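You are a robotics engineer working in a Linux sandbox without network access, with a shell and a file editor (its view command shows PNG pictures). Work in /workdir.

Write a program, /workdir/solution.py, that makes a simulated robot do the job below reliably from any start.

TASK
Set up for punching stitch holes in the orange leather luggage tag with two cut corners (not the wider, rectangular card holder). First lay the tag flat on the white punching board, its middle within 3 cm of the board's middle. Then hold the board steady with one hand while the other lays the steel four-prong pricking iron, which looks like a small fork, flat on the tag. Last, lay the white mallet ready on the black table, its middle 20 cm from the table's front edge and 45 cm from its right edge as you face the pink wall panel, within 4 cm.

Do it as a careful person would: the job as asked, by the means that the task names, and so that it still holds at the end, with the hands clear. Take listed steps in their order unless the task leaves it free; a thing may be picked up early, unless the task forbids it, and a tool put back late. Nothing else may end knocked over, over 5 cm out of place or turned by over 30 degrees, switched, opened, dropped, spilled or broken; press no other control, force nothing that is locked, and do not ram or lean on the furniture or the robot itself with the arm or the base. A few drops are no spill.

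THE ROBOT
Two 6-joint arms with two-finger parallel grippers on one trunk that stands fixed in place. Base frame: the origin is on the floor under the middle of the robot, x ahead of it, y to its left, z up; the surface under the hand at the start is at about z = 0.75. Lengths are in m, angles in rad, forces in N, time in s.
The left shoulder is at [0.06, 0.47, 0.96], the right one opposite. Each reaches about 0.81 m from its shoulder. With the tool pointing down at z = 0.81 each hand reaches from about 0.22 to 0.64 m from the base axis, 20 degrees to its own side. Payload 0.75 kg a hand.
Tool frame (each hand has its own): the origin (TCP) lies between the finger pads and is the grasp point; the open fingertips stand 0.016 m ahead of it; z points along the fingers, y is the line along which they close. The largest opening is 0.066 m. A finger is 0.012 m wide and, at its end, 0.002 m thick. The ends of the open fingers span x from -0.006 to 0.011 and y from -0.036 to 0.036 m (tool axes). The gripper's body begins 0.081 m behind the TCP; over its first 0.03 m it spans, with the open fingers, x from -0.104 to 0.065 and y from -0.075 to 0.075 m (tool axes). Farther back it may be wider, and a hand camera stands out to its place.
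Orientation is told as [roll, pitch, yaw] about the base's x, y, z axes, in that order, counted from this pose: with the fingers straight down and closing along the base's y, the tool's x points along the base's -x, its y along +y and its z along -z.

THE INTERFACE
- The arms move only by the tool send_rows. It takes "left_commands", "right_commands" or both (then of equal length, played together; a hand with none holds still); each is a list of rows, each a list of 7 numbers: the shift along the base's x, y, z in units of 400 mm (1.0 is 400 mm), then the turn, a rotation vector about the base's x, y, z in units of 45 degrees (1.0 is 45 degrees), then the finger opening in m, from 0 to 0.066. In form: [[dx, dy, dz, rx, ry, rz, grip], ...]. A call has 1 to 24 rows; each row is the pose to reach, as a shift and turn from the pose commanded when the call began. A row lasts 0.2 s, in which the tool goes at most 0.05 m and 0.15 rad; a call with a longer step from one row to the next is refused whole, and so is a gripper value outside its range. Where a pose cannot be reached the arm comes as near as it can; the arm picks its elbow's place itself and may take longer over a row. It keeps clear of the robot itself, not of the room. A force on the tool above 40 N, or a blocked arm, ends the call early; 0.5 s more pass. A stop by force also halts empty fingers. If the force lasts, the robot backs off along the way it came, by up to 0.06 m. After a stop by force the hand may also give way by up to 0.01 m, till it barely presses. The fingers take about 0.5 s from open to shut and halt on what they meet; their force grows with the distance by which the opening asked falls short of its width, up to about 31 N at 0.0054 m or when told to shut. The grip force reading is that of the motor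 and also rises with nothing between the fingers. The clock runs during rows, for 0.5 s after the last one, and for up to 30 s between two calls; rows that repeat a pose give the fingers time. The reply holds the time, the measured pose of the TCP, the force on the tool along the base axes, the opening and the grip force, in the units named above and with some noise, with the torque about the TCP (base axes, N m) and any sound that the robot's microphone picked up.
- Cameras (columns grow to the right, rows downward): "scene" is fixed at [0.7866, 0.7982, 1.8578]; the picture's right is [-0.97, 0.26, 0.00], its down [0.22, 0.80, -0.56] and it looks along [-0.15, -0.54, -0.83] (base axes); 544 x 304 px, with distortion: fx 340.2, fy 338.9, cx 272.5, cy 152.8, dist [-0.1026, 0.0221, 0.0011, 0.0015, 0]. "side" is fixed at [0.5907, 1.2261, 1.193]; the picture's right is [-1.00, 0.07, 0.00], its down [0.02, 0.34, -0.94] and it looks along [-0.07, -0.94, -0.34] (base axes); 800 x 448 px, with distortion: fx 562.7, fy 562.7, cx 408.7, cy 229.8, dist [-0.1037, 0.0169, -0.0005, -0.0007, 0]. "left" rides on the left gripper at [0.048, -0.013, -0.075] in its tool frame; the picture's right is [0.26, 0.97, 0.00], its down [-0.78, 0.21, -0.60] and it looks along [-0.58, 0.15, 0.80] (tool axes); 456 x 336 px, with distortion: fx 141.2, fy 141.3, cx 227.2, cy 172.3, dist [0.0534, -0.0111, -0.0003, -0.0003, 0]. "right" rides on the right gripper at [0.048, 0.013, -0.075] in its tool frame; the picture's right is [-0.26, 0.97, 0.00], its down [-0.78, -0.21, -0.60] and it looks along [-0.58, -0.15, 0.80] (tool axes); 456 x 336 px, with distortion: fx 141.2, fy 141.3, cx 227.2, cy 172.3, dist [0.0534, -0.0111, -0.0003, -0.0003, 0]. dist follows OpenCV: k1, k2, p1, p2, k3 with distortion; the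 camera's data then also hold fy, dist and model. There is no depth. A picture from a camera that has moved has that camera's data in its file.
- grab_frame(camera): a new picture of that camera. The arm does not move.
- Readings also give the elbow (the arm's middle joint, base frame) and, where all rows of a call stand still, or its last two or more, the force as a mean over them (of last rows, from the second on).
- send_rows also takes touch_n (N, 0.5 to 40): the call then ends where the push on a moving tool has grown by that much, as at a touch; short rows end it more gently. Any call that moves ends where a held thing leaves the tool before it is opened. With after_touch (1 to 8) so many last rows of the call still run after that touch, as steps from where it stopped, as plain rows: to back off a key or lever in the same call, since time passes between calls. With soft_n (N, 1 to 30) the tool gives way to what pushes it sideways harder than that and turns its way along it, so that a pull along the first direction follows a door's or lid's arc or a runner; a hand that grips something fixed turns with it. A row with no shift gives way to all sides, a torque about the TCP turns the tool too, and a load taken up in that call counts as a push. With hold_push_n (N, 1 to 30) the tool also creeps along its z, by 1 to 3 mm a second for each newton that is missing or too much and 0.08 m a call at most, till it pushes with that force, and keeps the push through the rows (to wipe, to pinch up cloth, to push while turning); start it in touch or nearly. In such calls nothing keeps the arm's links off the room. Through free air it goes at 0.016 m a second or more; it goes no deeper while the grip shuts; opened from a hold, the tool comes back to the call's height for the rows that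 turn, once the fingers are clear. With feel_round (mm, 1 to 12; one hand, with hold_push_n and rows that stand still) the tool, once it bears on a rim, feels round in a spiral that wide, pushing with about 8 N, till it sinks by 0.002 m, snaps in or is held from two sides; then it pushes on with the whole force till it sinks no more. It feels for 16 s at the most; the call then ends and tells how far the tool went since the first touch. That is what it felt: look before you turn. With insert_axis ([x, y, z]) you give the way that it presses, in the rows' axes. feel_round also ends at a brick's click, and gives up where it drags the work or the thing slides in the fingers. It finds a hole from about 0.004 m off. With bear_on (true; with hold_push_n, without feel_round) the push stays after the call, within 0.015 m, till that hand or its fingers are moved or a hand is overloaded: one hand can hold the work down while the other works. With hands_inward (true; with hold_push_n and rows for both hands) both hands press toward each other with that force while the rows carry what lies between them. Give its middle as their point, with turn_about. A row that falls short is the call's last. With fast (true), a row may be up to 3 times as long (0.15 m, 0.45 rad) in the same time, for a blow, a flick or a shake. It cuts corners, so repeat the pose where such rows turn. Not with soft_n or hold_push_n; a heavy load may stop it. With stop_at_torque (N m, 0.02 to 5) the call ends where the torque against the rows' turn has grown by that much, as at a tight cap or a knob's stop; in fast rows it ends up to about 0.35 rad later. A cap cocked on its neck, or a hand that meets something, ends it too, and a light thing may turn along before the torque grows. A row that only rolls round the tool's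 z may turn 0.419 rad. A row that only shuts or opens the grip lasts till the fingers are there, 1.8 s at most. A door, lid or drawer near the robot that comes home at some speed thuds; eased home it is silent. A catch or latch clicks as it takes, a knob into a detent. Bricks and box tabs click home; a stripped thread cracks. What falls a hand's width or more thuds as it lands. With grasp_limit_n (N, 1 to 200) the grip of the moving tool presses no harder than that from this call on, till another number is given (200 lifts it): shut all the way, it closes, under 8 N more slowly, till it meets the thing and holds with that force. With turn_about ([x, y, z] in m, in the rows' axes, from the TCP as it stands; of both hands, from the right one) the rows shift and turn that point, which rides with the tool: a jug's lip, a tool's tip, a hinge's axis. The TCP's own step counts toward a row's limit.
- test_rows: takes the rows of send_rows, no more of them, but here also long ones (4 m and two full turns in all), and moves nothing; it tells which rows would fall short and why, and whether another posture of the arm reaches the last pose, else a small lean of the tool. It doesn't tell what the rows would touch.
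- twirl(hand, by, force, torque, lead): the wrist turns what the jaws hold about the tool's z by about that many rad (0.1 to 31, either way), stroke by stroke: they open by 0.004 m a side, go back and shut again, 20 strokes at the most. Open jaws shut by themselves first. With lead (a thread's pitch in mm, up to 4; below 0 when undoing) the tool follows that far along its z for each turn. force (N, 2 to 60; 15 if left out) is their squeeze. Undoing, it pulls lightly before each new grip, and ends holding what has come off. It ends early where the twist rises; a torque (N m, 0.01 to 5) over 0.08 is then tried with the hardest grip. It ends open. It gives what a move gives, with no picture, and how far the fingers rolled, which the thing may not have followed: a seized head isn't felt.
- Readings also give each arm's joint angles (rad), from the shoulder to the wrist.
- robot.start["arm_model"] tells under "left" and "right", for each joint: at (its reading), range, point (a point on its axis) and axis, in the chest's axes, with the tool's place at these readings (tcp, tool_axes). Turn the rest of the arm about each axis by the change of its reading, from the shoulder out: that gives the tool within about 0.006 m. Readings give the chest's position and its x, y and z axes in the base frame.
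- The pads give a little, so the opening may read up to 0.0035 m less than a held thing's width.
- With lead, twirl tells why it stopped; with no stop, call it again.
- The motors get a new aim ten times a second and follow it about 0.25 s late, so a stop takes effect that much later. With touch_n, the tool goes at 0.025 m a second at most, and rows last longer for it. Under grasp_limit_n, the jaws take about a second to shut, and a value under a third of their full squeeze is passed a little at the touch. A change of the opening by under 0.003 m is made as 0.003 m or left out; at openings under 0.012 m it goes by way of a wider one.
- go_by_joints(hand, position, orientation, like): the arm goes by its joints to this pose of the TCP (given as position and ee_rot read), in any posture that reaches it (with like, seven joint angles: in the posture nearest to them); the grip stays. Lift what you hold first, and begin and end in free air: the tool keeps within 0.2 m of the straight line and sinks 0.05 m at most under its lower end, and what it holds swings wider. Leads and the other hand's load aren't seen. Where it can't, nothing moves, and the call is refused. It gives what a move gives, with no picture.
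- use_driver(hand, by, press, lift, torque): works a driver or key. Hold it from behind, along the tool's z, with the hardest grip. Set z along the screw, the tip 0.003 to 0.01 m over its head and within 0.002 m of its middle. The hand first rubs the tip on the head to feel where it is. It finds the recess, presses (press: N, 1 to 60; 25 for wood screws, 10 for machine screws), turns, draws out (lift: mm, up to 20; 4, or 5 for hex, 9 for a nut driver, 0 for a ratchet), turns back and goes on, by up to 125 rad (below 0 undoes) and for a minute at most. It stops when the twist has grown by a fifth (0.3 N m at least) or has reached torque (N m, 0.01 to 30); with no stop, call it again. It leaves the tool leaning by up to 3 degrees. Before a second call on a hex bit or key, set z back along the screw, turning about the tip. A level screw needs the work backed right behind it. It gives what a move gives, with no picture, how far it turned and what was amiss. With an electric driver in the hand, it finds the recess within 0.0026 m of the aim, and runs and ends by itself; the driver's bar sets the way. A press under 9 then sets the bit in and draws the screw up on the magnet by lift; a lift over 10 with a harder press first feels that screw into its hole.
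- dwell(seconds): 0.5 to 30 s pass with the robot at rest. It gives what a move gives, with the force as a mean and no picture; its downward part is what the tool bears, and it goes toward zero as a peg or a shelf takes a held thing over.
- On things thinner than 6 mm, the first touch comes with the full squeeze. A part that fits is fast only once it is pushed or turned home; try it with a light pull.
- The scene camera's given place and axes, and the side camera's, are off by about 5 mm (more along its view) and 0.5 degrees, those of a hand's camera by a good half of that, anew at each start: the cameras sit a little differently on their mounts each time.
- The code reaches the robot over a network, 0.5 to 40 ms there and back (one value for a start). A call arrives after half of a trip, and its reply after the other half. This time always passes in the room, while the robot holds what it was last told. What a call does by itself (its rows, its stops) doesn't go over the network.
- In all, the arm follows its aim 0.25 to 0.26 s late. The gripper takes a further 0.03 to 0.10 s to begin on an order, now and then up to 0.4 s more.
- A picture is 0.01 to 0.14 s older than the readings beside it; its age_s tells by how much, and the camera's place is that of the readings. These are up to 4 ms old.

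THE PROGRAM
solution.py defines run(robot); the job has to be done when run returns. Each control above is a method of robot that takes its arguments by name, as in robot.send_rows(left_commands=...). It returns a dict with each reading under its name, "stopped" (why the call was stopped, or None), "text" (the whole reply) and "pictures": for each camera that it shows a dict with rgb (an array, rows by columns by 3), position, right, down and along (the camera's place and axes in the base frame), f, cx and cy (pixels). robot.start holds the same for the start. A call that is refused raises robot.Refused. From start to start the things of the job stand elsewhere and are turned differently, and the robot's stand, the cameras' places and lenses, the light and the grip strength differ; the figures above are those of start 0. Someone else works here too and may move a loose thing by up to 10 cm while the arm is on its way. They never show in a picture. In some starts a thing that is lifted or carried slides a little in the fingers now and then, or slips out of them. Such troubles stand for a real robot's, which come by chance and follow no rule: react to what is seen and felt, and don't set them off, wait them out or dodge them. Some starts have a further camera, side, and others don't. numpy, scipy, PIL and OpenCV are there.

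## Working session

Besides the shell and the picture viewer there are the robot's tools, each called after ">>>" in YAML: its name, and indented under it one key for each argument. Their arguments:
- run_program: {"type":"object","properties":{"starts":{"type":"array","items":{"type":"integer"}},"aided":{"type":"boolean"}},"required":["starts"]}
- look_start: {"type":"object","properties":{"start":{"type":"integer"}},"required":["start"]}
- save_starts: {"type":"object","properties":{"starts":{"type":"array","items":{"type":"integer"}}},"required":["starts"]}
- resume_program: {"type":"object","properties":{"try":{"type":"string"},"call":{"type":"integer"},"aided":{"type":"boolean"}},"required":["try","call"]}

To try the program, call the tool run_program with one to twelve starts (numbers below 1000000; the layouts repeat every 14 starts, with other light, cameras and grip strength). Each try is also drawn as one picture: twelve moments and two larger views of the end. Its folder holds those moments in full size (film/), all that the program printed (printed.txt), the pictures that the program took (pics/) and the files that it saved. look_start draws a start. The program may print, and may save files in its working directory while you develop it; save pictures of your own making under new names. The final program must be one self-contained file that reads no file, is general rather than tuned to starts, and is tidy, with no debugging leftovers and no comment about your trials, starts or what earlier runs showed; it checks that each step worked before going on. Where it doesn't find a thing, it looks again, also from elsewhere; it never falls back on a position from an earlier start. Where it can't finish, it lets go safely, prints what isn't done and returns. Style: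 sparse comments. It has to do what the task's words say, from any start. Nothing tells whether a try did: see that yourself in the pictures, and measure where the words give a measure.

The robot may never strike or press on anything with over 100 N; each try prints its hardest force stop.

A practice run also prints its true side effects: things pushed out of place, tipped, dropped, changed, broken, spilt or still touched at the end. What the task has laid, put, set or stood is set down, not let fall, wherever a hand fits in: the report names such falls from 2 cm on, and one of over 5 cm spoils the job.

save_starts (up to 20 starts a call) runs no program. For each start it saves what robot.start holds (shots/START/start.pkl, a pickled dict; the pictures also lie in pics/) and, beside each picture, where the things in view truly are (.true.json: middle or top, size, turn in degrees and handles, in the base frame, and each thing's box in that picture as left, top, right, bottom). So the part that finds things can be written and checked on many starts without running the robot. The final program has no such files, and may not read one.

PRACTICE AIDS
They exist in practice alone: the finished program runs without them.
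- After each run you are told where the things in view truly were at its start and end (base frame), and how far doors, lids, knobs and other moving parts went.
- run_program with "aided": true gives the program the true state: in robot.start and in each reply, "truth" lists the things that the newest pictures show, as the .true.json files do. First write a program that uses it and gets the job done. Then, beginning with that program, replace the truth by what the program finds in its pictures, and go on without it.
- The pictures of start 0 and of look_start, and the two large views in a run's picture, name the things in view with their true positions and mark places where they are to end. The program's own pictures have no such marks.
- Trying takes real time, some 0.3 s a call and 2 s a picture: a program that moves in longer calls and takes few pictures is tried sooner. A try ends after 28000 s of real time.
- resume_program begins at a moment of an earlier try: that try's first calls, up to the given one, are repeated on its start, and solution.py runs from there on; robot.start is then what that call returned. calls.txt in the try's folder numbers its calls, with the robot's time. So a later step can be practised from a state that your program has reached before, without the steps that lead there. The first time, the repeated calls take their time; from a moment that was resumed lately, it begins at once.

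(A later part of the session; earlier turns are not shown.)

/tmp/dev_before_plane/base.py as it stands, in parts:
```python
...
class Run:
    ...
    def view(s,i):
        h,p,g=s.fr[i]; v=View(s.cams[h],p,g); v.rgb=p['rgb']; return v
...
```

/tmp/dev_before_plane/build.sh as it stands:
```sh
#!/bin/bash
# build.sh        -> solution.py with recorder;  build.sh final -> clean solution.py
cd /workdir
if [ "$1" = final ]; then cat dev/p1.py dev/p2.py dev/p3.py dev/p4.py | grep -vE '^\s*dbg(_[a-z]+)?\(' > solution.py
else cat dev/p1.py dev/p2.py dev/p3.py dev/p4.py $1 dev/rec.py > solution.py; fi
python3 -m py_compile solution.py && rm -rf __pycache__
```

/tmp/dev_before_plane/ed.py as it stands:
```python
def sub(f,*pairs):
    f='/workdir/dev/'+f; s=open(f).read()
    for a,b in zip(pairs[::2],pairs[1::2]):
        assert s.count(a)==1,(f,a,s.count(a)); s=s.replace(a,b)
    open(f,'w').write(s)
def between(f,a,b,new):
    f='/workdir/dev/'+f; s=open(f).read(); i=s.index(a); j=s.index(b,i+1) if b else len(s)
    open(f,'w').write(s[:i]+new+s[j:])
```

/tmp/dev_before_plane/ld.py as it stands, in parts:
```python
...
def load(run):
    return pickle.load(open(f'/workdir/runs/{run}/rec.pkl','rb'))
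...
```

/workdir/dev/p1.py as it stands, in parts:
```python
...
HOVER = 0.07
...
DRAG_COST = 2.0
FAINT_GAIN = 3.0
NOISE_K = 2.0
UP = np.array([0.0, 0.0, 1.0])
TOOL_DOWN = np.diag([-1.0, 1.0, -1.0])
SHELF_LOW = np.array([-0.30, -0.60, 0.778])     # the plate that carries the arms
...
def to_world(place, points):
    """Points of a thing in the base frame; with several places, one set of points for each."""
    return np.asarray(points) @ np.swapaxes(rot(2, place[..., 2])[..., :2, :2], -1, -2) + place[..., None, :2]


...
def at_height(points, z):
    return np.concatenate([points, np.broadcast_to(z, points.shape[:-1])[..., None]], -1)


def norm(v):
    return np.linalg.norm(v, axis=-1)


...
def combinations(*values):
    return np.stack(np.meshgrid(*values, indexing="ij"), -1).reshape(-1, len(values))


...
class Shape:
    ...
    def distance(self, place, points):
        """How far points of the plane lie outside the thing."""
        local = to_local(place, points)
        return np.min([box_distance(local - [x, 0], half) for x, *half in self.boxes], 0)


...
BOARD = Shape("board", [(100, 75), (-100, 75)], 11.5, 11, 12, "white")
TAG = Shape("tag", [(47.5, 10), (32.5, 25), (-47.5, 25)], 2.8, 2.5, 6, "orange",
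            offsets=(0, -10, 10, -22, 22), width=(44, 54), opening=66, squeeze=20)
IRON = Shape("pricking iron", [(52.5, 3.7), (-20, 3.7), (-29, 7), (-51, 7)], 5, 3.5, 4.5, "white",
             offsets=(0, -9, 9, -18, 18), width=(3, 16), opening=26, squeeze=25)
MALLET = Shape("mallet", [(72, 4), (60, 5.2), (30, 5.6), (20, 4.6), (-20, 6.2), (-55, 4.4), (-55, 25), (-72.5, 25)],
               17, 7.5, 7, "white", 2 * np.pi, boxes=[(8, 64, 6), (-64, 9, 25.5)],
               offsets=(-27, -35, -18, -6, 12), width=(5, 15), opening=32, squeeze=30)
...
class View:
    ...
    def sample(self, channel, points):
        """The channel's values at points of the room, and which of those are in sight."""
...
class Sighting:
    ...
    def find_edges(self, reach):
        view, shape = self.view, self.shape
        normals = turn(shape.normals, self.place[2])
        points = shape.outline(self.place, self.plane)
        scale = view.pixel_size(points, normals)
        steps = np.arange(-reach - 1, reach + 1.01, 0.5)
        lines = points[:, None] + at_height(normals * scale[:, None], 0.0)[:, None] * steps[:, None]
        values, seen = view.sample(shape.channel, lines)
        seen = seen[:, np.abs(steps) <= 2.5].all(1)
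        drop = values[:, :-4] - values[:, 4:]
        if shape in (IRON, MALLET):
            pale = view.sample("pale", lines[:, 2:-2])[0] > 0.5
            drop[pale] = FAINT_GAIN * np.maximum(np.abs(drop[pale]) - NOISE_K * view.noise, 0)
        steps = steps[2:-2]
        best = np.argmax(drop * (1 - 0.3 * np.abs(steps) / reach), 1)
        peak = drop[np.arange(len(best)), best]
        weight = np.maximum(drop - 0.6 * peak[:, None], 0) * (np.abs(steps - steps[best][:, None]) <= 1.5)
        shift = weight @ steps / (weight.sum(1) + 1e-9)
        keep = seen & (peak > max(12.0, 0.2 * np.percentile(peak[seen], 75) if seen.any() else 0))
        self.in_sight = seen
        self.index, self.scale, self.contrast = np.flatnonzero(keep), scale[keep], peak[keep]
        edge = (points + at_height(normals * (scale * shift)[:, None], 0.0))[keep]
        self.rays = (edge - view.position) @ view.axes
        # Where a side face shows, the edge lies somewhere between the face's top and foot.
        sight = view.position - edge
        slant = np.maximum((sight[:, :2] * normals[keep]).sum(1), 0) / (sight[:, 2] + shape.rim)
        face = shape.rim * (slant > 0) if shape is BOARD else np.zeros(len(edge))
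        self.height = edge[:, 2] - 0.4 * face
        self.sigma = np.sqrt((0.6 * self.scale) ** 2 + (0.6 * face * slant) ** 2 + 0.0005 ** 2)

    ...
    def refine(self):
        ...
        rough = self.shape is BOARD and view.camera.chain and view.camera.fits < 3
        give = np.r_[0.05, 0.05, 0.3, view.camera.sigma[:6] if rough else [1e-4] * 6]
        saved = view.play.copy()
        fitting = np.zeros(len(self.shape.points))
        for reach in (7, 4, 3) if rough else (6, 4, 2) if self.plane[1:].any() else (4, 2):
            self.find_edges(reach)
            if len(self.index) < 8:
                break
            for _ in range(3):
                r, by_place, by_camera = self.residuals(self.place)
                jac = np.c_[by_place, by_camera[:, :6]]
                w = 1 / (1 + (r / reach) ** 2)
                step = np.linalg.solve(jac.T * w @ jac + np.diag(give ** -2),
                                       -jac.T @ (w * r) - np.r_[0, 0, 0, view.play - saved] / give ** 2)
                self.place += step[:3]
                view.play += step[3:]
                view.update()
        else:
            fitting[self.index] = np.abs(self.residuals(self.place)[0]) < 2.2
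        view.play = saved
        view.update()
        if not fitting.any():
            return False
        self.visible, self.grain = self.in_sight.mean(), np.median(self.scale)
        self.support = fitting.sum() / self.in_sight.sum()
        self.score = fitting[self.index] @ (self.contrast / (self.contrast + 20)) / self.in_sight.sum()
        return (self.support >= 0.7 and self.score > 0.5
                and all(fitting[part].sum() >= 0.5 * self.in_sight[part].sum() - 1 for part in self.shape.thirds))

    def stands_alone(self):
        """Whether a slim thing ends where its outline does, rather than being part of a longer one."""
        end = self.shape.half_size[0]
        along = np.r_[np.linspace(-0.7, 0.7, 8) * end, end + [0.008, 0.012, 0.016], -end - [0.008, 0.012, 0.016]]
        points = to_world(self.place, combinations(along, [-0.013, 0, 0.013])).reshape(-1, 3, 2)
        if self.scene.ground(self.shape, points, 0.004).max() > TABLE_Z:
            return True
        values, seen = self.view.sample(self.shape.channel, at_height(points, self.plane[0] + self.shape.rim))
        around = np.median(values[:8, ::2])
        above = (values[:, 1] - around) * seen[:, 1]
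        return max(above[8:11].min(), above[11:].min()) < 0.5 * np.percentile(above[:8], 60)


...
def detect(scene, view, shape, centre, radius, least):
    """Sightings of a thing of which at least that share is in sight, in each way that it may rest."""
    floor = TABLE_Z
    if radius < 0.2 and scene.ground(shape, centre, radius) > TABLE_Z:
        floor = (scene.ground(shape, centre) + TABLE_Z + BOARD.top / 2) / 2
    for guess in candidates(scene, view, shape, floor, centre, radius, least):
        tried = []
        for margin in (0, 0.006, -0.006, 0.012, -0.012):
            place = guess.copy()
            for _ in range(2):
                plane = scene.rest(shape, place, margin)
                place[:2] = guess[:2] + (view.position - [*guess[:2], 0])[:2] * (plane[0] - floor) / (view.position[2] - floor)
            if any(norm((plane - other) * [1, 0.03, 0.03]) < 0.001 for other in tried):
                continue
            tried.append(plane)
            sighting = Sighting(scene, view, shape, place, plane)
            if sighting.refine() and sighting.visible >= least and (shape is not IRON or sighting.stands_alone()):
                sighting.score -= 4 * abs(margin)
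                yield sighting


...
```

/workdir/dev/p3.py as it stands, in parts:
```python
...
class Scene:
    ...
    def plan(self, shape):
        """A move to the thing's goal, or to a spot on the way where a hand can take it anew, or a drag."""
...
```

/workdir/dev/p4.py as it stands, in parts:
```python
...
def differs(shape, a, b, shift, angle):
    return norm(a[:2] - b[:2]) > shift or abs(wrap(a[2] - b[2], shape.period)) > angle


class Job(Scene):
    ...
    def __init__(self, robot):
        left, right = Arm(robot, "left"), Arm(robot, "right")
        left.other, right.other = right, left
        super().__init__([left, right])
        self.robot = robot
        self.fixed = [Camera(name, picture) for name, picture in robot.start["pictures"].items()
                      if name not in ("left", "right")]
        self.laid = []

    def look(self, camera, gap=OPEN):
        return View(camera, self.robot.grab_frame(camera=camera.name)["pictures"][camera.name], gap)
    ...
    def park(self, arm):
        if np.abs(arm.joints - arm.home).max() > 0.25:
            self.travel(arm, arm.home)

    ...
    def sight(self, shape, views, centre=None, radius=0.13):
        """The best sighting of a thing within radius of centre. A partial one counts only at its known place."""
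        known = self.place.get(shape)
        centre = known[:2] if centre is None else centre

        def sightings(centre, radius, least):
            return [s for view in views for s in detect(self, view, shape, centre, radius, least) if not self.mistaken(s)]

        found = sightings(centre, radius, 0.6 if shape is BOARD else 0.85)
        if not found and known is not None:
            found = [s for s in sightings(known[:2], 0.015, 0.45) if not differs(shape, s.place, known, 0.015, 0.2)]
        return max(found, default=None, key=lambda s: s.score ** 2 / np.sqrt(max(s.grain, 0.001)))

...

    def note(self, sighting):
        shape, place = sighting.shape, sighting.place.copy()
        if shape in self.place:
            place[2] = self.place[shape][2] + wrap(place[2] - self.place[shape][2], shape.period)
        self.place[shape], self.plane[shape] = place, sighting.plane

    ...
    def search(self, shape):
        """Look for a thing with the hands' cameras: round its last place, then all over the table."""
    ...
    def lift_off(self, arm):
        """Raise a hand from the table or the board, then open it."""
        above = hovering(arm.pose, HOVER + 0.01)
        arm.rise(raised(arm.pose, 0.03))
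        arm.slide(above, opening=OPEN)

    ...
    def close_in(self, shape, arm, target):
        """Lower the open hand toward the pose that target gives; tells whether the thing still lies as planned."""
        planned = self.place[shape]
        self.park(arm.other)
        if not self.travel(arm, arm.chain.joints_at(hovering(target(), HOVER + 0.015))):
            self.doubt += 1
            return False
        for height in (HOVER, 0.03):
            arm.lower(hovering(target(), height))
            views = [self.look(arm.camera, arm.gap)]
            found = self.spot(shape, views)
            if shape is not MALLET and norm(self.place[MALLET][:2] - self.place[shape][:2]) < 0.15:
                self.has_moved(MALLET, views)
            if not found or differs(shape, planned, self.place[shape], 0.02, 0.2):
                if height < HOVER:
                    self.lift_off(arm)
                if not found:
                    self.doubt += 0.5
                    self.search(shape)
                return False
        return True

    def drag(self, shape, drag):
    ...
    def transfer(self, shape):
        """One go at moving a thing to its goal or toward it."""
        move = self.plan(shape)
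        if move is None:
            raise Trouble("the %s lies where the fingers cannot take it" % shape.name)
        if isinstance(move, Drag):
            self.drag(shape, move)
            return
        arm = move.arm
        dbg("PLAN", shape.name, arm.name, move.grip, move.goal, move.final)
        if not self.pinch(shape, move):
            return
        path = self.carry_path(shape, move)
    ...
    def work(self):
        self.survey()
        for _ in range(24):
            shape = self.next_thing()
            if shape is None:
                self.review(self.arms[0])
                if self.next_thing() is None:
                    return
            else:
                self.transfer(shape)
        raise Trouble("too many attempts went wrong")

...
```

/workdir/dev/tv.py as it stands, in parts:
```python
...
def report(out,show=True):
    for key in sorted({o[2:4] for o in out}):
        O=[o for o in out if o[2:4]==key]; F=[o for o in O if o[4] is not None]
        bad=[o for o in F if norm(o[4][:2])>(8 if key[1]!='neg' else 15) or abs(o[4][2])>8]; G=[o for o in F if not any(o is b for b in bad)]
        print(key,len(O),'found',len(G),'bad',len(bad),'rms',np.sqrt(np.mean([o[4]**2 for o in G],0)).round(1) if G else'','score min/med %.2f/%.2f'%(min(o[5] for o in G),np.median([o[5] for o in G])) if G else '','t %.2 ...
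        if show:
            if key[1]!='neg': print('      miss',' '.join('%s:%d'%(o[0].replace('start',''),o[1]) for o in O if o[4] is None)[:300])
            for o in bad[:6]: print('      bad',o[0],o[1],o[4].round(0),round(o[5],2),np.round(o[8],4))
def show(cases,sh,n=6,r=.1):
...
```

View /tmp/m.png

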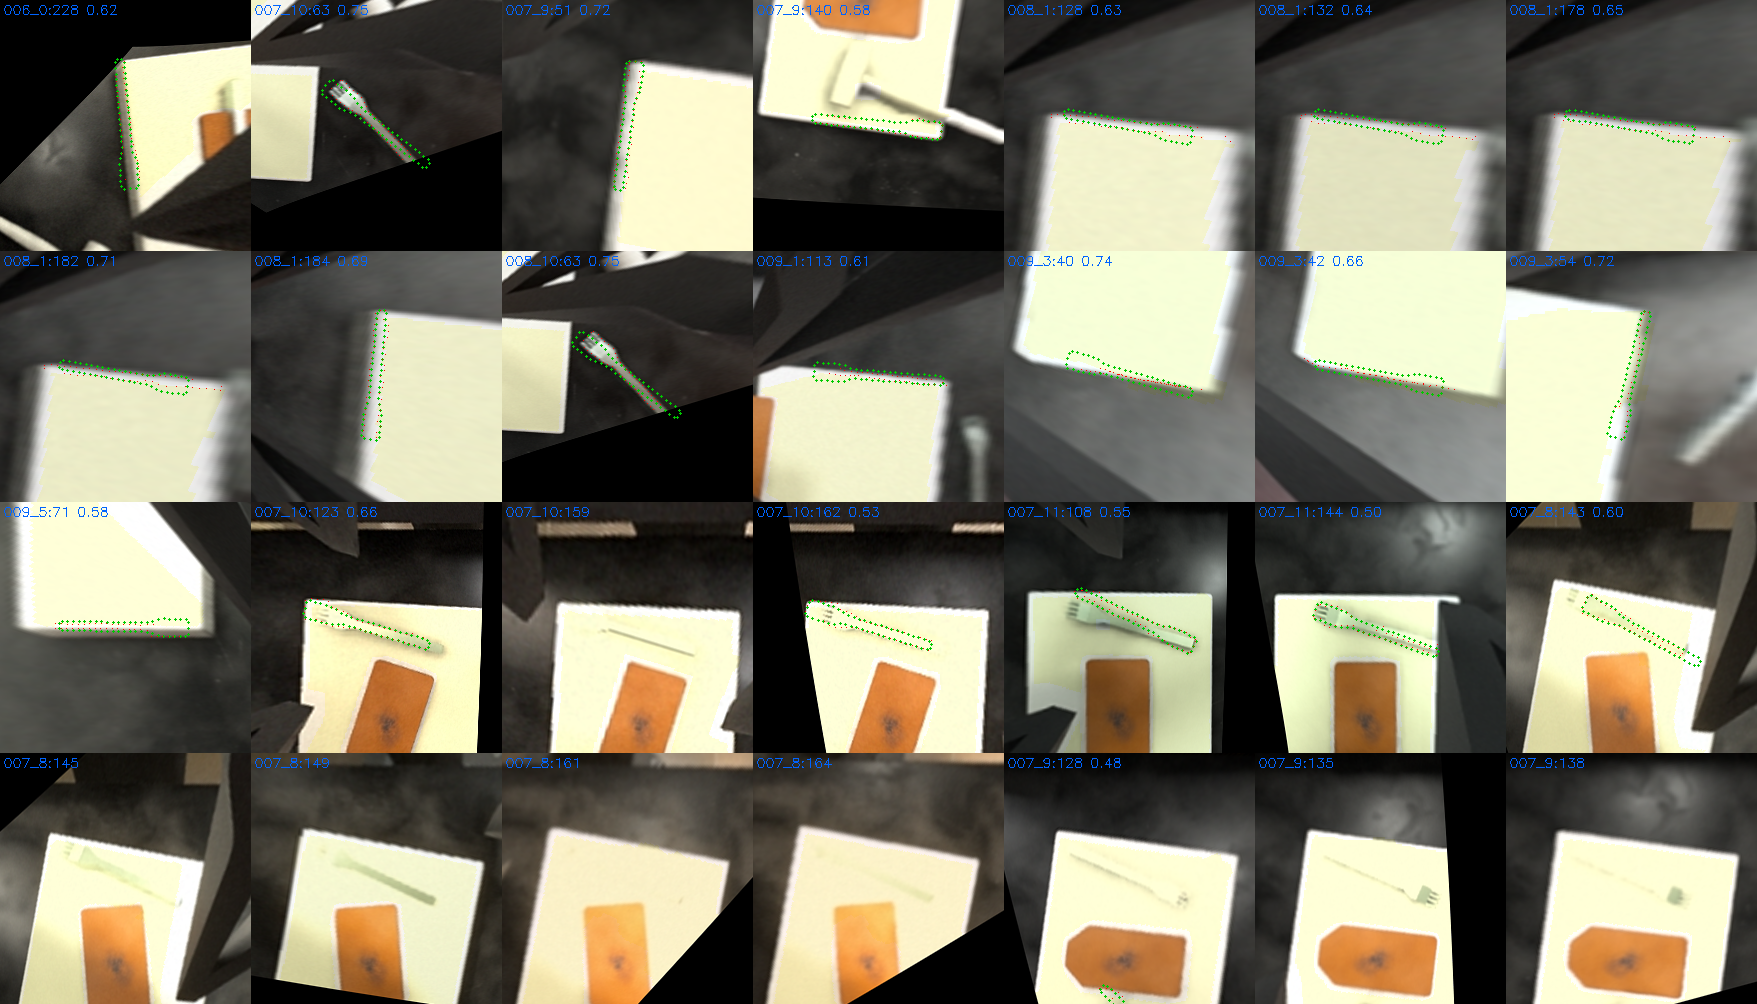

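```bash
cd /workdir; cat > /tmp/e.py <<'E'
import sys; sys.path.insert(0,'/workdir/dev')
from ed import *
between('p4.py','        return max(found, default=None','    def note(','''
        def merit(s):
            expected = known is not None and not differs(shape, s.place, known, 0.015, 0.2)
            return (s.score + 0.1 * expected) ** 2 / np.sqrt(max(s.grain, 0.001))

        return max(found, default=None, key=merit)

    def mistaken(self, sighting):
        """Whether a slim thing's outline has been laid along the board's or the tag's edge, or the mallet's handle."""
        if sighting.shape not in (IRON, MALLET):
            return False
        line = to_world(sighting.place, combinations(np.linspace(-0.04, 0.04, 9), [0]))
        bands = {BOARD: (-0.011, 0.003), TAG: (-0.002, 0.01), MALLET: (-0.01, 0.002)}
        for other, (low, high) in bands.items():
            if other in self.place and other is not sighting.shape:
                gap = other.distance(self.place[other], line)
                if ((gap > low) & (gap < high)).mean() > 0.7:
                    return True
        return False

''')
sub('p1.py','best = np.argmax(drop * (1 - 0.3 * np.abs(steps) / reach), 1)','best = np.argmax(drop / (np.abs(drop) + COMP) * (1 - 0.3 * np.abs(steps) / reach), 1)','NOISE_K = 2.0\n','NOISE_K = 2.0\nCOMP = float(__import__("os").environ.get("COMP",100))\n')
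E
python3 /tmp/e.py; cd dev; export OMP_NUM_THREADS=1 OPENBLAS_NUM_THREADS=1; sed -i 's/(8 if key/(10 if key/' tv.py; for c in 10000 100 40; do echo COMP $c; COMP=$c python3 tv.py | grep -v miss | cut -c1-130; done
```

```text
COMP 10000
('mall', 'neg') 66 found 5 bad 0 rms [1.3 4.6 1.2] score min/med 0.77/0.82 t 0.20
('mall', 'strad') 10 found 9 bad 1 rms [2.3 5.3 1.2] score min/med 0.66/0.78 t 0.23
      bad 007_start9 128 [ 0. 11.  1.] 0.68 [0.8333 0.0014 0.8889]
('mall', 'table') 7 found 7 bad 0 rms [2.9 3.6 0.3] score min/med 0.66/0.82 t 0.07
('pric', 'board') 30 found 20 bad 2 rms [2.6 4.6 2.8] score min/med 0.53/0.65 t 0.17
      bad 007_start11 108 [ -6.   8. -10.] 0.55 [0.8235 0.001  1.    ]
      bad 007_start8 145 [-6. -9. -6.] 0.56 [0.7843 0.0013 1.    ]
('pric', 'neg') 51 found 13 bad 12 rms [4.8 4.5 1.7] score min/med 0.59/0.75 t 0.18
      bad 006_start0 228 [-15. -82.   0.] 0.58 [0.7755 0.0011 0.9608]
      bad 007_start10 63 [ -0. -12.   8.] 0.75 [1.     0.0012 0.902 ]
      bad 007_start8 158 [160.   1.  35.] 0.69 [0.8431 0.0014 1.    ]
      bad 007_start9 51 [  52. -208.  -34.] 0.72 [0.8824 0.0029 1.    ]
      bad 008_start1 128 [ -11. -201.   -9.] 0.66 [0.902  0.0035 1.    ]
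      bad 008_start1 132 [ -10. -205.   -9.] 0.66 [0.902  0.0036 1.    ]
('pric', 'ontag') 4 found 4 bad 0 rms [4.9 3.6 0.5] score min/med 0.71/0.76 t 0.17
('pric', 'strad') 6 found 6 bad 0 rms [0.7 4.4 0.6] score min/med 0.65/0.71 t 0.22
('pric', 'table') 14 found 14 bad 0 rms [2.4 3.6 0.9] score min/med 0.73/0.84 t 0.10
('tag', 'flat') 50 found 50 bad 0 rms [3.2 2.2 0.5] score min/med 0.65/0.74 t 0.03
('tag', 'lean') 31 found 30 bad 1 rms [1.9 3.2 0.7] score min/med 0.65/0.72 t 0.10
      bad 009_start3 196 [ 3. 11.  2.] 0.73 [1.     0.0025 0.9556]
noise [0.         0.         0.80970764 1.09425354 3.8249054 ]
COMP 100
('mall', 'neg') 66 found 5 bad 1 rms [1.3 4.6 1.2] score min/med 0.76/0.82 t 0.21
      bad 009_start1 77 [   4. -184.   97.] 0.57 [0.7963 0.0022 1.    ]
('mall', 'strad') 10 found 10 bad 0 rms [2.6 5.1 1.2] score min/med 0.65/0.78 t 0.26
('mall', 'table') 7 found 7 bad 0 rms [2.9 3.7 0.3] score min/med 0.65/0.81 t 0.07
('pric', 'board') 30 found 17 bad 5 rms [2.8 3.6 2.9] score min/med 0.51/0.69 t 0.19
      bad 007_start10 123 [11. 15.  6.] 0.55 [0.7451 0.0011 1.    ]
      bad 007_start10 125 [10.  4.  2.] 0.61 [0.8235 0.001  1.    ]
      bad 007_start8 143 [ 6.  9. -4.] 0.59 [0.9091 0.0015 0.8627]
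      bad 007_start8 145 [-6. -9. -5.] 0.57 [0.8039 0.0013 1.    ]
      bad 007_start9 93 [ -9. -16.  -1.] 0.61 [0.7843 0.0012 1.    ]
('pric', 'neg') 52 found 13 bad 13 rms [4.2 4.6 1.7] score min/med 0.65/0.78 t 0.20
      bad 006_start0 228 [-20. -82.   5.] 0.58 [0.7333 0.0011 0.8824]
      bad 007_start10 63 [ -0. -11.   8.] 0.75 [1.     0.0012 0.902 ]
      bad 007_start8 158 [160.   1.  35.] 0.68 [0.8431 0.0014 1.    ]
      bad 007_start9 51 [  52. -209.  -34.] 0.73 [0.902  0.0029 1.    ]
      bad 007_start9 131 [161.  46.  21.] 0.56 [0.7255 0.0013 1.    ]
      bad 008_start1 128 [ -11. -201.   -8.] 0.68 [0.9216 0.0035 1.    ]
('pric', 'ontag') 4 found 4 bad 0 rms [5.  3.7 0.5] score min/med 0.70/0.75 t 0.18
('pric', 'strad') 6 found 6 bad 0 rms [0.7 4.2 0.6] score min/med 0.65/0.70 t 0.26
('pric', 'table') 14 found 14 bad 0 rms [2.4 3.7 0.9] score min/med 0.73/0.83 t 0.11
('tag', 'flat') 50 found 50 bad 0 rms [3.1 2.3 0.5] score min/med 0.65/0.73 t 0.03
('tag', 'lean') 31 found 30 bad 1 rms [1.8 3.1 0.7] score min/med 0.65/0.72 t 0.10
      bad 009_start3 196 [ 3. 11.  2.] 0.72 [1.     0.0025 0.9556]
noise [0.         0.         0.81457901 1.09418869 3.8249054 ]
COMP 40
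('mall', 'neg') 63 found 5 bad 1 rms [1.  4.8 1.2] score min/med 0.77/0.80 t 0.20
      bad 009_start1 77 [   4. -184.   97.] 0.57 [0.7963 0.0022 1.    ]
('mall', 'strad') 10 found 10 bad 0 rms [2.3 4.9 1.2] score min/med 0.66/0.78 t 0.24
('mall', 'table') 7 found 7 bad 0 rms [2.8 3.3 0.4] score min/med 0.79/0.82 t 0.08
('pric', 'board') 30 found 17 bad 2 rms [2.5 4.6 2. ] score min/med 0.51/0.67 t 0.17
      bad 007_start9 93 [ -9. -16.  -1.] 0.6 [0.7843 0.0012 1.    ]
      bad 007_start9 128 [123.  18. -16.] 0.54 [0.8431 0.0014 1.    ]
('pric', 'neg') 54 found 17 bad 13 rms [4.5 5.1 2.9] score min/med 0.61/0.75 t 0.19
      bad 006_start0 228 [-17. -82.   4.] 0.62 [0.8125 0.0011 0.9412]
      bad 007_start11 162 [10. 14.  1.] 0.7 [0.8235 0.0029 1.    ]
      bad 007_start8 158 [160.   1.  35.] 0.71 [0.8824 0.0014 1.    ]
      bad 007_start9 51 [  54. -209.  -34.] 0.72 [0.8824 0.0029 1.    ]
      bad 008_start1 128 [ -10. -202.   -9.] 0.66 [0.902  0.0035 1.    ]
      bad 008_start1 132 [  -9. -205.   -9.] 0.65 [0.8824 0.0036 1.    ]
('pric', 'ontag') 4 found 4 bad 0 rms [5.1 3.9 0.5] score min/med 0.70/0.75 t 0.18
('pric', 'strad') 6 found 6 bad 0 rms [1.1 5.3 0.7] score min/med 0.66/0.70 t 0.24
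('pric', 'table') 13 found 13 bad 0 rms [2.4 3.5 1. ] score min/med 0.72/0.83 t 0.10
('tag', 'flat') 48 found 48 bad 0 rms [3.  2.4 0.6] score min/med 0.64/0.74 t 0.03
('tag', 'lean') 31 found 30 bad 1 rms [1.7 3.1 0.7] score min/med 0.65/0.72 t 0.10
      bad 009_start3 196 [ 3. 11.  2.] 0.72 [1.     0.0025 0.9556]
noise [0.         0.         0.81457901 1.09200668 3.8097229 ]
```

```bash
cd /workdir; cat > /tmp/e.py <<'E'
import sys; sys.path.insert(0,'/workdir/dev')
from ed import *
between('p4.py','    def mistaken(','    def note(','''    def mistaken(self, sighting):
        """Whether what looks like the iron is the mallet's handle."""
        return (sighting.shape is IRON and MALLET in self.place
                and MALLET.distance(self.place[MALLET], to_world(sighting.place, IRON.points)).mean() < 0.005)

''')
sub('p1.py','best = np.argmax(drop / (np.abs(drop) + COMP) * (1 - 0.3 * np.abs(steps) / reach), 1)','best = np.argmax(drop * (1 - 0.3 * np.abs(steps) / reach), 1)','COMP = float(__import__("os").environ.get("COMP",100))\n','',
'''        return (self.support >= 0.7 and self.score > 0.5
''','''        if self.shape in (IRON, MALLET):
            self.score *= 1 - 0.35 * self.one_sided()
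        return (self.support >= 0.7 and self.score > 0.5
''','''    def stands_alone(self):''','''    def one_sided(self):
        """The share of a slim thing with unlike ground on its two sides, as if it were the board's edge."""
        local = combinations(np.linspace(-0.5, 0.8, 10) * self.shape.half_size[0], [-0.012, -0.008, 0.008, 0.012])
        points = to_world(self.place, local)
        heights = self.plane[0] + (points - self.place[:2]) @ self.plane[1:] + self.shape.rim
        sides = np.sort(self.view.sample("white", at_height(points, heights))[0].reshape(-1, 2, 2).min(-1))
        return np.mean(sides[:, 1] > 1.35 * sides[:, 0] + 25)

    def stands_alone(self):''')
E
python3 /tmp/e.py; cd dev; export OMP_NUM_THREADS=1 OPENBLAS_NUM_THREADS=1; python3 tv.py | grep -v miss | cut -c1-130;  python3 - <<'E'
from tv import *
out=pickle.load(open('/tmp/tv.pkl','rb'))
neg=[(o[0],o[1],1) for o in out if o[2:4]==('pric','neg') and o[4] is not None and (norm(o[4][:2])>15 or abs(o[4][2])>8)]
pos=[(o[0],o[1],0) for o in out if o[2:4]==('pric','board') and (o[4] is not None and (norm(o[4][:2])>8 or abs(o[4][2])>8))]
show(neg+pos,IRON,7)
E
```

```text
('mall', 'neg') 66 found 5 bad 0 rms [1.3 4.6 1.2] score min/med 0.61/0.74 t 0.23
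('mall', 'strad') 10 found 9 bad 1 rms [2.3 5.3 1.2] score min/med 0.52/0.62 t 0.27
      bad 007_start9 128 [ 0. 11.  1.] 0.68 [0.8333 0.0014 0.8889]
('mall', 'table') 7 found 7 bad 0 rms [2.9 3.6 0.3] score min/med 0.66/0.82 t 0.08
('pric', 'board') 30 found 19 bad 1 rms [2.6 4.5 2.5] score min/med 0.51/0.62 t 0.20
      bad 007_start8 145 [-6. -9. -6.] 0.56 [0.7843 0.0013 1.    ]
('pric', 'neg') 51 found 13 bad 3 rms [4.4 4.4 0.5] score min/med 0.60/0.75 t 0.21
      bad 007_start10 63 [ -0. -12.   8.] 0.75 [1.     0.0012 0.902 ]
      bad 008_start10 63 [ -2. -12.   9.] 0.75 [1.     0.0013 0.902 ]
      bad 009_start3 40 [-39. -94.  -6.] 0.76 [0.8627 0.0046 1.    ]
('pric', 'ontag') 4 found 4 bad 0 rms [4.9 3.6 0.5] score min/med 0.71/0.76 t 0.20
('pric', 'strad') 6 found 6 bad 0 rms [0.7 4.4 0.6] score min/med 0.61/0.67 t 0.27
('pric', 'table') 14 found 14 bad 0 rms [2.4 3.6 0.9] score min/med 0.71/0.84 t 0.12
('tag', 'flat') 50 found 50 bad 0 rms [3.2 2.2 0.5] score min/med 0.65/0.74 t 0.03
('tag', 'lean') 31 found 30 bad 1 rms [1.9 3.2 0.7] score min/med 0.65/0.72 t 0.12
      bad 009_start3 196 [ 3. 11.  2.] 0.73 [1.     0.0025 0.9556]
noise [0.         0.         0.80970764 1.09425354 3.8249054 ]
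```

```bash
cd /workdir; cat > /tmp/e.py <<'E'
import sys; sys.path.insert(0,'/workdir/dev')
from ed import *
sub('p1.py','''        if self.shape in (IRON, MALLET):
            self.score *= 1 - 0.35 * self.one_sided()
''','''        if self.shape is IRON:
            self.score *= (1 - 0.35 * self.one_sided()) * (self.grain < 0.0035 and self.stands_alone())
''',' and sighting.visible >= least and (shape is not IRON or sighting.stands_alone()):',' and sighting.visible >= least:',
'FAINT_GAIN * np.maximum(np.abs(drop[pale]) - NOISE_K * view.noise, 0)','3 * np.maximum(np.abs(drop[pale]) - 2 * view.noise, 0)','FAINT_GAIN = 3.0\nNOISE_K = 2.0\n','')
sub('p4.py','''            if not found or differs(shape, planned, self.place[shape], 0.02, 0.2):
                if height < HOVER:
                    self.lift_off(arm)
                if not found:
                    self.doubt += 0.5
                    self.search(shape)
                return False
        return True
''','''            if not (found or confirmed) or differs(shape, planned, self.place[shape], 0.02, 0.2):
                if height < HOVER:
                    self.lift_off(arm)
                if not found:
                    self.search(shape)
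                    self.confirmed = not differs(shape, planned, self.place[shape], 0.012, 0.15)
                return False
        return True
''','''        planned = self.place[shape]
        self.park(arm.other)
''','''        planned, confirmed, self.confirmed = self.place[shape], self.confirmed, False
        self.park(arm.other)
''','''        self.laid = []
''','''        self.laid = []
        self.confirmed = False      # the thing does not show from close by, but was seen unmoved from elsewhere
''','''        move = self.plan(shape)
        if move is None:
            raise''','''        for _ in range(3):
            move = self.plan(shape)
            if move:
                break
            self.search(shape)
        else:
            raise''','for _ in range(24):','for _ in range(40):')
E
python3 /tmp/e.py; dev/build.sh; cd dev; OMP_NUM_THREADS=1 python3 tp.py
```

```text
0 ta R o0 l-0.45 e1.90/0.90 y6 d0 2s | pr L o0 l0.45 e1.16/0.96 hold(e0.83 gap34) | ma L o-18 l-0.60 e0.86/0.77 via(0.33 -0.17 280) 4s | ma R o-27 l0.00 e1.57/1.00
1 ta R o0 l-0.45 e1.59/0.92 y-80 d0 | pr L o0 l-0.30 e1.20/1.00 hold(e1.68 gap39) | ma L o-27 l0.00 e2.00/1.43 via(0.26 0.03 260) 5s | ma R o-27 l-0.15 e0.92/1.53
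2 ta R o0 l0.45 e1.33/0.84 y-73 d0 | pr L o0 l-0.45 e1.66/0.86 hold(e1.68 gap42) | ma L o-27 l0.00 e1.67/1.10 via(0.29 0.03 100) 5s | ma R o-27 l0.00 e1.00/1.59
3 ta R o0 l-0.30 e1.98/0.86 y35 d0 2s | pr L o0 l0.00 e1.99/1.36 hold(e0.87 gap27) | ma L o-27 l-0.30 e2.01/0.96 via(0.29 -0.04 160) 4s | ma R o-27 l0.00 e1.26/1.31
4 ta R o0 l-0.30 e1.50/0.92 y0 d0 2s | pr L o0 l0.45 e1.74/1.13 hold(e0.95 gap44) | ma L o-27 l0.00 e2.07/1.78 via(0.29 0.18 80) 4s | ma R o-18 l-0.60 e0.79/1.59 4s
5 ta R o0 l0.15 e2.18/1.08 y-29 d0 2s | pr L o0 l-0.30 e1.53/0.95 hold(e0.97 gap42) | ma L o-27 l-0.30 e0.97/1.42 via(0.31 0.13 59) 4s | ma R o-27 l-0.45 e0.94/1.78
6 ta R o0 l-0.45 e1.22/0.88 y-78 d0 | pr L o0 l-0.30 e1.71/0.95 hold(e1.58 gap21) | ma L o-27 l0.00 e1.89/1.18 via(0.26 -0.02 260) 5s | ma R o-27 l0.00 e1.05/1.39
7 ta R o0 l0.00 e1.32/1.25 via(0.33 -0.07 80) 4s | ta L o0 l-0.45 e0.98/0.98 y140 d0 | pr L o-9 l-0.30 e1.64/0.81 hold(e1.37 gap16) | ma L o-27 l-0.15 e1.86/1.03 via(0.33 -0.04 280) 5s | ma R o-27 l0.00 e1.00/1.00
8 ta R o0 l-0.30 e1.61/0.92 y-85 d0 2s | pr L o0 l-0.15 e1.24/0.95 hold(e1.52 gap24) | ma L o-27 l0.00 e1.93/1.64 via(0.26 0.08 260) 4s | ma R o-27 l-0.45 e1.01/1.56
9 ta R o0 l-0.45 e1.83/0.90 y36 d0 2s | pr L o0 l-0.15 e2.00/1.24 hold(e0.94 gap36) | ma L o-27 l-0.45 e1.82/0.92
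10 ta R o0 l0.00 e2.02/1.11 y-19 d0 2s | pr L o0 l-0.30 e1.15/0.98 hold(e1.07 gap41) | ma L o-27 l0.00 e1.62/1.72 via(0.29 0.16 59) 4s | ma R o-27 l-0.45 e0.82/1.90
11 ta R o0 l-0.45 e1.54/0.94 y-90 d0 2s | pr L o0 l0.00 e1.76/1.11 hold(e0.97 gap22) | ma L o-27 l0.45 e1.59/0.88
12 ta R o0 l0.45 e1.23/1.00 y-90 d0 | pr L o0 l-0.30 e1.68/0.94 hold(e1.63 gap34) | ma L o-27 l0.00 e1.97/1.16 via(0.26 0.03 100) 4s | ma R o-27 l0.00 e1.07/1.46
13 ta R o0 l-0.15 e1.88/1.06 y68 d0 2s | DRAG pr [ 0.02 -0.02] | pr L o0 l-0.15 e2.17/1.17 hold(e1.35 gap27) | ma L o-18 l-0.60 e1.24/0.88 3s
```

>>> run_program:
  starts: [2,4,10,11,12,13]
  aided: true

```text
start 2: the program ran to its end; ended at 260 s after 172 calls; force stops 0; side effects: none; picture: runs/010_start2/film.png
truly, at the start (base frame, m): leather luggage tag middle [0.386, -0.234, 0.751], turned 0.0 degrees; punching board top [0.453, -0.025, 0.761], turned 92.0 degrees; punching board middle [0.453, -0.025, 0.756], turned -178.0 degrees; four-prong pricking iron middle [0.367, 0.098, 0.752], turned -19.0 degrees; mallet middle [0.372, 0.253, 0.757], turned 170.0 degrees; black work table top [0.66, -0.042, 0.75], turned -90.0 degrees; leather card holder middle [0.706, 0.067, 0.751], turned -69.0 degrees; clear ruler middle [0.7, 0.162, 0.752], turned 151.0 degrees; pencil middle [0.724, -0.138, 0.754], turned -176.0 degrees
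truly, at the end (base frame, m): leather luggage tag middle [0.453, -0.021, 0.763], turned -73.0 degrees; punching board top [0.456, -0.022, 0.761], turned 92.0 degrees; punching board middle [0.456, -0.022, 0.756], turned -178.0 degrees; four-prong pricking iron middle [0.451, -0.024, 0.767], turned -73.0 degrees; mallet middle [0.423, -0.197, 0.757], turned 76.0 degrees; black work table top [0.66, -0.042, 0.75], turned -90.0 degrees; double-sided tape roll middle [0.641, 0.406, 0.758], turned -90.0 degrees; lining cloth middle [0.702, 0.294, 0.756], its own corners [[0.54, 0.476, 0.75], [0.511, 0.32, 0.75], [0.772, 0.112, 0.751], [0.868, 0.315, 0.756]], 100% lying open; metal bowl middle [0.72, -0.418, 0.771], turned -90.0 degrees
The tag, the pricking iron and the mallet are laid out.

start 4: the program ran to its end; ended at 276 s after 158 calls; force stops 0; side effects: none; picture: runs/010_start4/film.png
truly, at the start (base frame, m): leather luggage tag middle [0.403, -0.131, 0.751], turned 0.0 degrees; punching board top [0.37, 0.01, 0.761], turned -90.0 degrees; punching board middle [0.37, 0.01, 0.756], turned 0.0 degrees; four-prong pricking iron middle [0.223, 0.184, 0.752], turned 5.0 degrees; mallet middle [0.295, 0.304, 0.757], turned -173.0 degrees; black work table top [0.61, 0.008, 0.75], turned -90.0 degrees; pencil middle [0.674, -0.088, 0.754], turned -176.0 degrees; clear ruler middle [0.65, 0.212, 0.752], turned 151.0 degrees; leather card holder middle [0.656, 0.118, 0.751], turned -69.0 degrees
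truly, at the end (base frame, m): leather luggage tag middle [0.367, 0.012, 0.763], turned 2.0 degrees; punching board top [0.372, 0.01, 0.761], turned -89.0 degrees; punching board middle [0.372, 0.01, 0.756], turned 1.0 degrees; four-prong pricking iron middle [0.369, 0.008, 0.767], turned -177.0 degrees; mallet middle [0.371, -0.152, 0.757], turned 135.0 degrees; black work table top [0.61, 0.008, 0.75], turned -90.0 degrees; double-sided tape roll middle [0.591, 0.456, 0.758], turned -90.0 degrees; lining cloth middle [0.652, 0.344, 0.756], its own corners [[0.49, 0.526, 0.75], [0.461, 0.37, 0.75], [0.722, 0.162, 0.751], [0.817, 0.365, 0.756]], 100% lying open; metal bowl middle [0.67, -0.368, 0.771], turned -90.0 degrees; clear ruler middle [0.65, 0.212, 0.752], turned 151.0 degrees
The tag, the pricking iron and the mallet are laid out.

start 10: the program ran to its end; ended at 252 s after 155 calls; force stops 0; side effects: none; picture: runs/010_start10/film.png
truly, at the start (base frame, m): leather luggage tag middle [0.316, -0.275, 0.751], turned 0.0 degrees; punching board top [0.334, -0.035, 0.761], turned -94.0 degrees; punching board middle [0.334, -0.035, 0.756], turned -4.0 degrees; four-prong pricking iron middle [0.398, 0.099, 0.752], turned 44.0 degrees; mallet middle [0.277, 0.146, 0.757], turned 122.0 degrees; black work table top [0.61, -0.042, 0.75], turned -90.0 degrees; metal bowl middle [0.67, -0.418, 0.771], turned -90.0 degrees; pencil middle [0.674, -0.138, 0.754], turned -176.0 degrees; thread reel middle [0.735, -0.193, 0.765], turned -115.0 degrees
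truly, at the end (base frame, m): leather luggage tag middle [0.331, -0.037, 0.763], turned -19.0 degrees; punching board top [0.334, -0.036, 0.761], turned -94.0 degrees; punching board middle [0.334, -0.036, 0.756], turned -4.0 degrees; four-prong pricking iron middle [0.332, -0.038, 0.767], turned -19.0 degrees; mallet middle [0.367, -0.206, 0.757], turned 120.0 degrees; black work table top [0.61, -0.042, 0.75], turned -90.0 degrees; double-sided tape roll middle [0.591, 0.406, 0.758], turned -90.0 degrees; lining cloth middle [0.652, 0.294, 0.756], its own corners [[0.49, 0.476, 0.75], [0.461, 0.32, 0.75], [0.722, 0.112, 0.751], [0.818, 0.315, 0.756]], 100% lying open; metal bowl middle [0.67, -0.418, 0.771], turned -90.0 degrees
The tag, the pricking iron and the mallet are laid out.

start 11: the program ran to its end; ended at 353 s after 235 calls; force stops 0; side effects: none; picture: runs/010_start11/film.png
truly, at the start (base frame, m): leather luggage tag middle [0.263, -0.147, 0.751], turned 0.0 degrees; punching board top [0.37, 0.06, 0.761], turned -90.0 degrees; punching board middle [0.37, 0.06, 0.756], turned 0.0 degrees; four-prong pricking iron middle [0.314, 0.183, 0.752], turned 23.0 degrees; mallet middle [0.368, 0.355, 0.757], turned 120.0 degrees; black work table top [0.61, 0.058, 0.75], turned -90.0 degrees; tape backing scrap middle [0.638, -0.051, 0.75], its own corners [[0.621, -0.05, 0.75], [0.623, -0.058, 0.75], [0.652, -0.053, 0.75], [0.65, -0.046, 0.75]], 100% lying open; pencil middle [0.674, -0.038, 0.754], turned -176.0 degrees; metal bowl middle [0.67, -0.318, 0.771], turned -90.0 degrees; thread reel middle [0.735, -0.093, 0.765], turned -115.0 degrees; knotted trimming middle [0.731, -0.056, 0.752], turned -90.0 degrees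; leather card holder middle [0.656, 0.167, 0.751], turned -69.0 degrees; clear ruler middle [0.65, 0.262, 0.752], turned 151.0 degrees
truly, at the end (base frame, m): leather luggage tag middle [0.372, 0.064, 0.763], turned 0.0 degrees; punching board top [0.371, 0.06, 0.761], turned -90.0 degrees; punching board middle [0.371, 0.06, 0.756], turned 0.0 degrees; four-prong pricking iron middle [0.368, 0.063, 0.767], turned 0.0 degrees; mallet middle [0.371, -0.108, 0.757], turned -45.0 degrees; black work table top [0.61, 0.058, 0.75], turned -90.0 degrees; double-sided tape roll middle [0.591, 0.506, 0.758], turned -90.0 degrees; lining cloth middle [0.652, 0.394, 0.756], its own corners [[0.49, 0.576, 0.75], [0.461, 0.42, 0.75], [0.722, 0.212, 0.751], [0.818, 0.415, 0.756]], 100% lying open; metal bowl middle [0.67, -0.318, 0.771], turned -90.0 degrees; clear ruler middle [0.65, 0.262, 0.752], turned 151.0 degrees
The tag, the pricking iron and the mallet are laid out.

start 12: the program ran to its end; ended at 285 s after 177 calls; force stops 0; side effects: none; picture: runs/010_start12/film.png
truly, at the start (base frame, m): leather luggage tag middle [0.38, -0.192, 0.751], turned 0.0 degrees; punching board top [0.42, 0.01, 0.761], turned -90.0 degrees; punching board middle [0.42, 0.01, 0.756], turned 0.0 degrees; four-prong pricking iron middle [0.393, 0.16, 0.752], turned 111.0 degrees; mallet middle [0.378, 0.428, 0.757], turned 106.0 degrees; black work table top [0.66, 0.008, 0.75], turned -90.0 degrees; pencil middle [0.724, -0.088, 0.754], turned -176.0 degrees; metal bowl middle [0.72, -0.368, 0.771], turned -90.0 degrees; clear ruler middle [0.7, 0.212, 0.752], turned 151.0 degrees; leather card holder middle [0.706, 0.117, 0.751], turned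 -69.0 degrees; thread reel middle [0.785, -0.143, 0.765], turned -115.0 degrees; knotted trimming middle [0.781, -0.106, 0.752], turned -90.0 degrees; lining cloth middle [0.702, 0.344, 0.756], its own corners [[0.54, 0.526, 0.75], [0.511, 0.37, 0.75], [0.772, 0.162, 0.751], [0.868, 0.365, 0.756]], 100% lying open
truly, at the end (base frame, m): leather luggage tag middle [0.42, 0.011, 0.763], turned 1.0 degrees; punching board top [0.423, 0.01, 0.761], turned -89.0 degrees; punching board middle [0.423, 0.01, 0.756], turned 1.0 degrees; four-prong pricking iron middle [0.412, 0.01, 0.767], turned 0.0 degrees; mallet middle [0.423, -0.153, 0.757], turned 60.0 degrees; black work table top [0.66, 0.008, 0.75], turned -90.0 degrees; double-sided tape roll middle [0.641, 0.456, 0.758], turned -90.0 degrees; lining cloth middle [0.702, 0.344, 0.756], its own corners [[0.54, 0.526, 0.75], [0.511, 0.37, 0.75], [0.772, 0.162, 0.751], [0.868, 0.365, 0.756]], 100% lying open; metal bowl middle [0.72, -0.368, 0.771], turned -90.0 degrees
The tag, the pricking iron and the mallet are laid out.

start 13: the program ran to its end; ended at 430 s after 297 calls; force stops 0; side effects: none; picture: runs/010_start13/film.png
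truly, at the start (base frame, m): leather luggage tag middle [0.339, -0.217, 0.751], turned 0.0 degrees; punching board top [0.276, 0.036, 0.761], turned -172.0 degrees; punching board middle [0.276, 0.036, 0.756], turned -82.0 degrees; four-prong pricking iron middle [0.24, 0.323, 0.752], turned 85.0 degrees; mallet middle [0.37, 0.235, 0.757], turned 97.0 degrees; black work table top [0.56, 0.008, 0.75], turned -90.0 degrees; clear ruler middle [0.6, 0.212, 0.752], turned 151.0 degrees; leather card holder middle [0.606, 0.117, 0.751], turned -69.0 degrees; pencil middle [0.624, -0.088, 0.754], turned -176.0 degrees; lining cloth middle [0.602, 0.344, 0.756], its own corners [[0.44, 0.526, 0.75], [0.411, 0.37, 0.75], [0.672, 0.162, 0.751], [0.768, 0.365, 0.756]], 100% lying open; thread reel middle [0.685, -0.143, 0.765], turned -115.0 degrees; knotted trimming middle [0.681, -0.106, 0.752], turned -90.0 degrees
truly, at the end (base frame, m): leather luggage tag middle [0.286, 0.041, 0.763], turned 98.0 degrees; punching board top [0.277, 0.04, 0.761], turned -171.0 degrees; punching board middle [0.277, 0.04, 0.756], turned -81.0 degrees; four-prong pricking iron middle [0.278, 0.044, 0.767], turned 97.0 degrees; mallet middle [0.35, -0.158, 0.757], turned -75.0 degrees; black work table top [0.56, 0.008, 0.75], turned -90.0 degrees; double-sided tape roll middle [0.541, 0.456, 0.758], turned -90.0 degrees; lining cloth middle [0.602, 0.344, 0.756], its own corners [[0.44, 0.526, 0.75], [0.411, 0.37, 0.75], [0.672, 0.162, 0.751], [0.768, 0.365, 0.756]], 100% lying open; metal bowl middle [0.62, -0.368, 0.771], turned -90.0 degrees; clear ruler middle [0.6, 0.212, 0.752], turned 151.0 degrees
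The tag, the pricking iron and the mallet are laid out.
```

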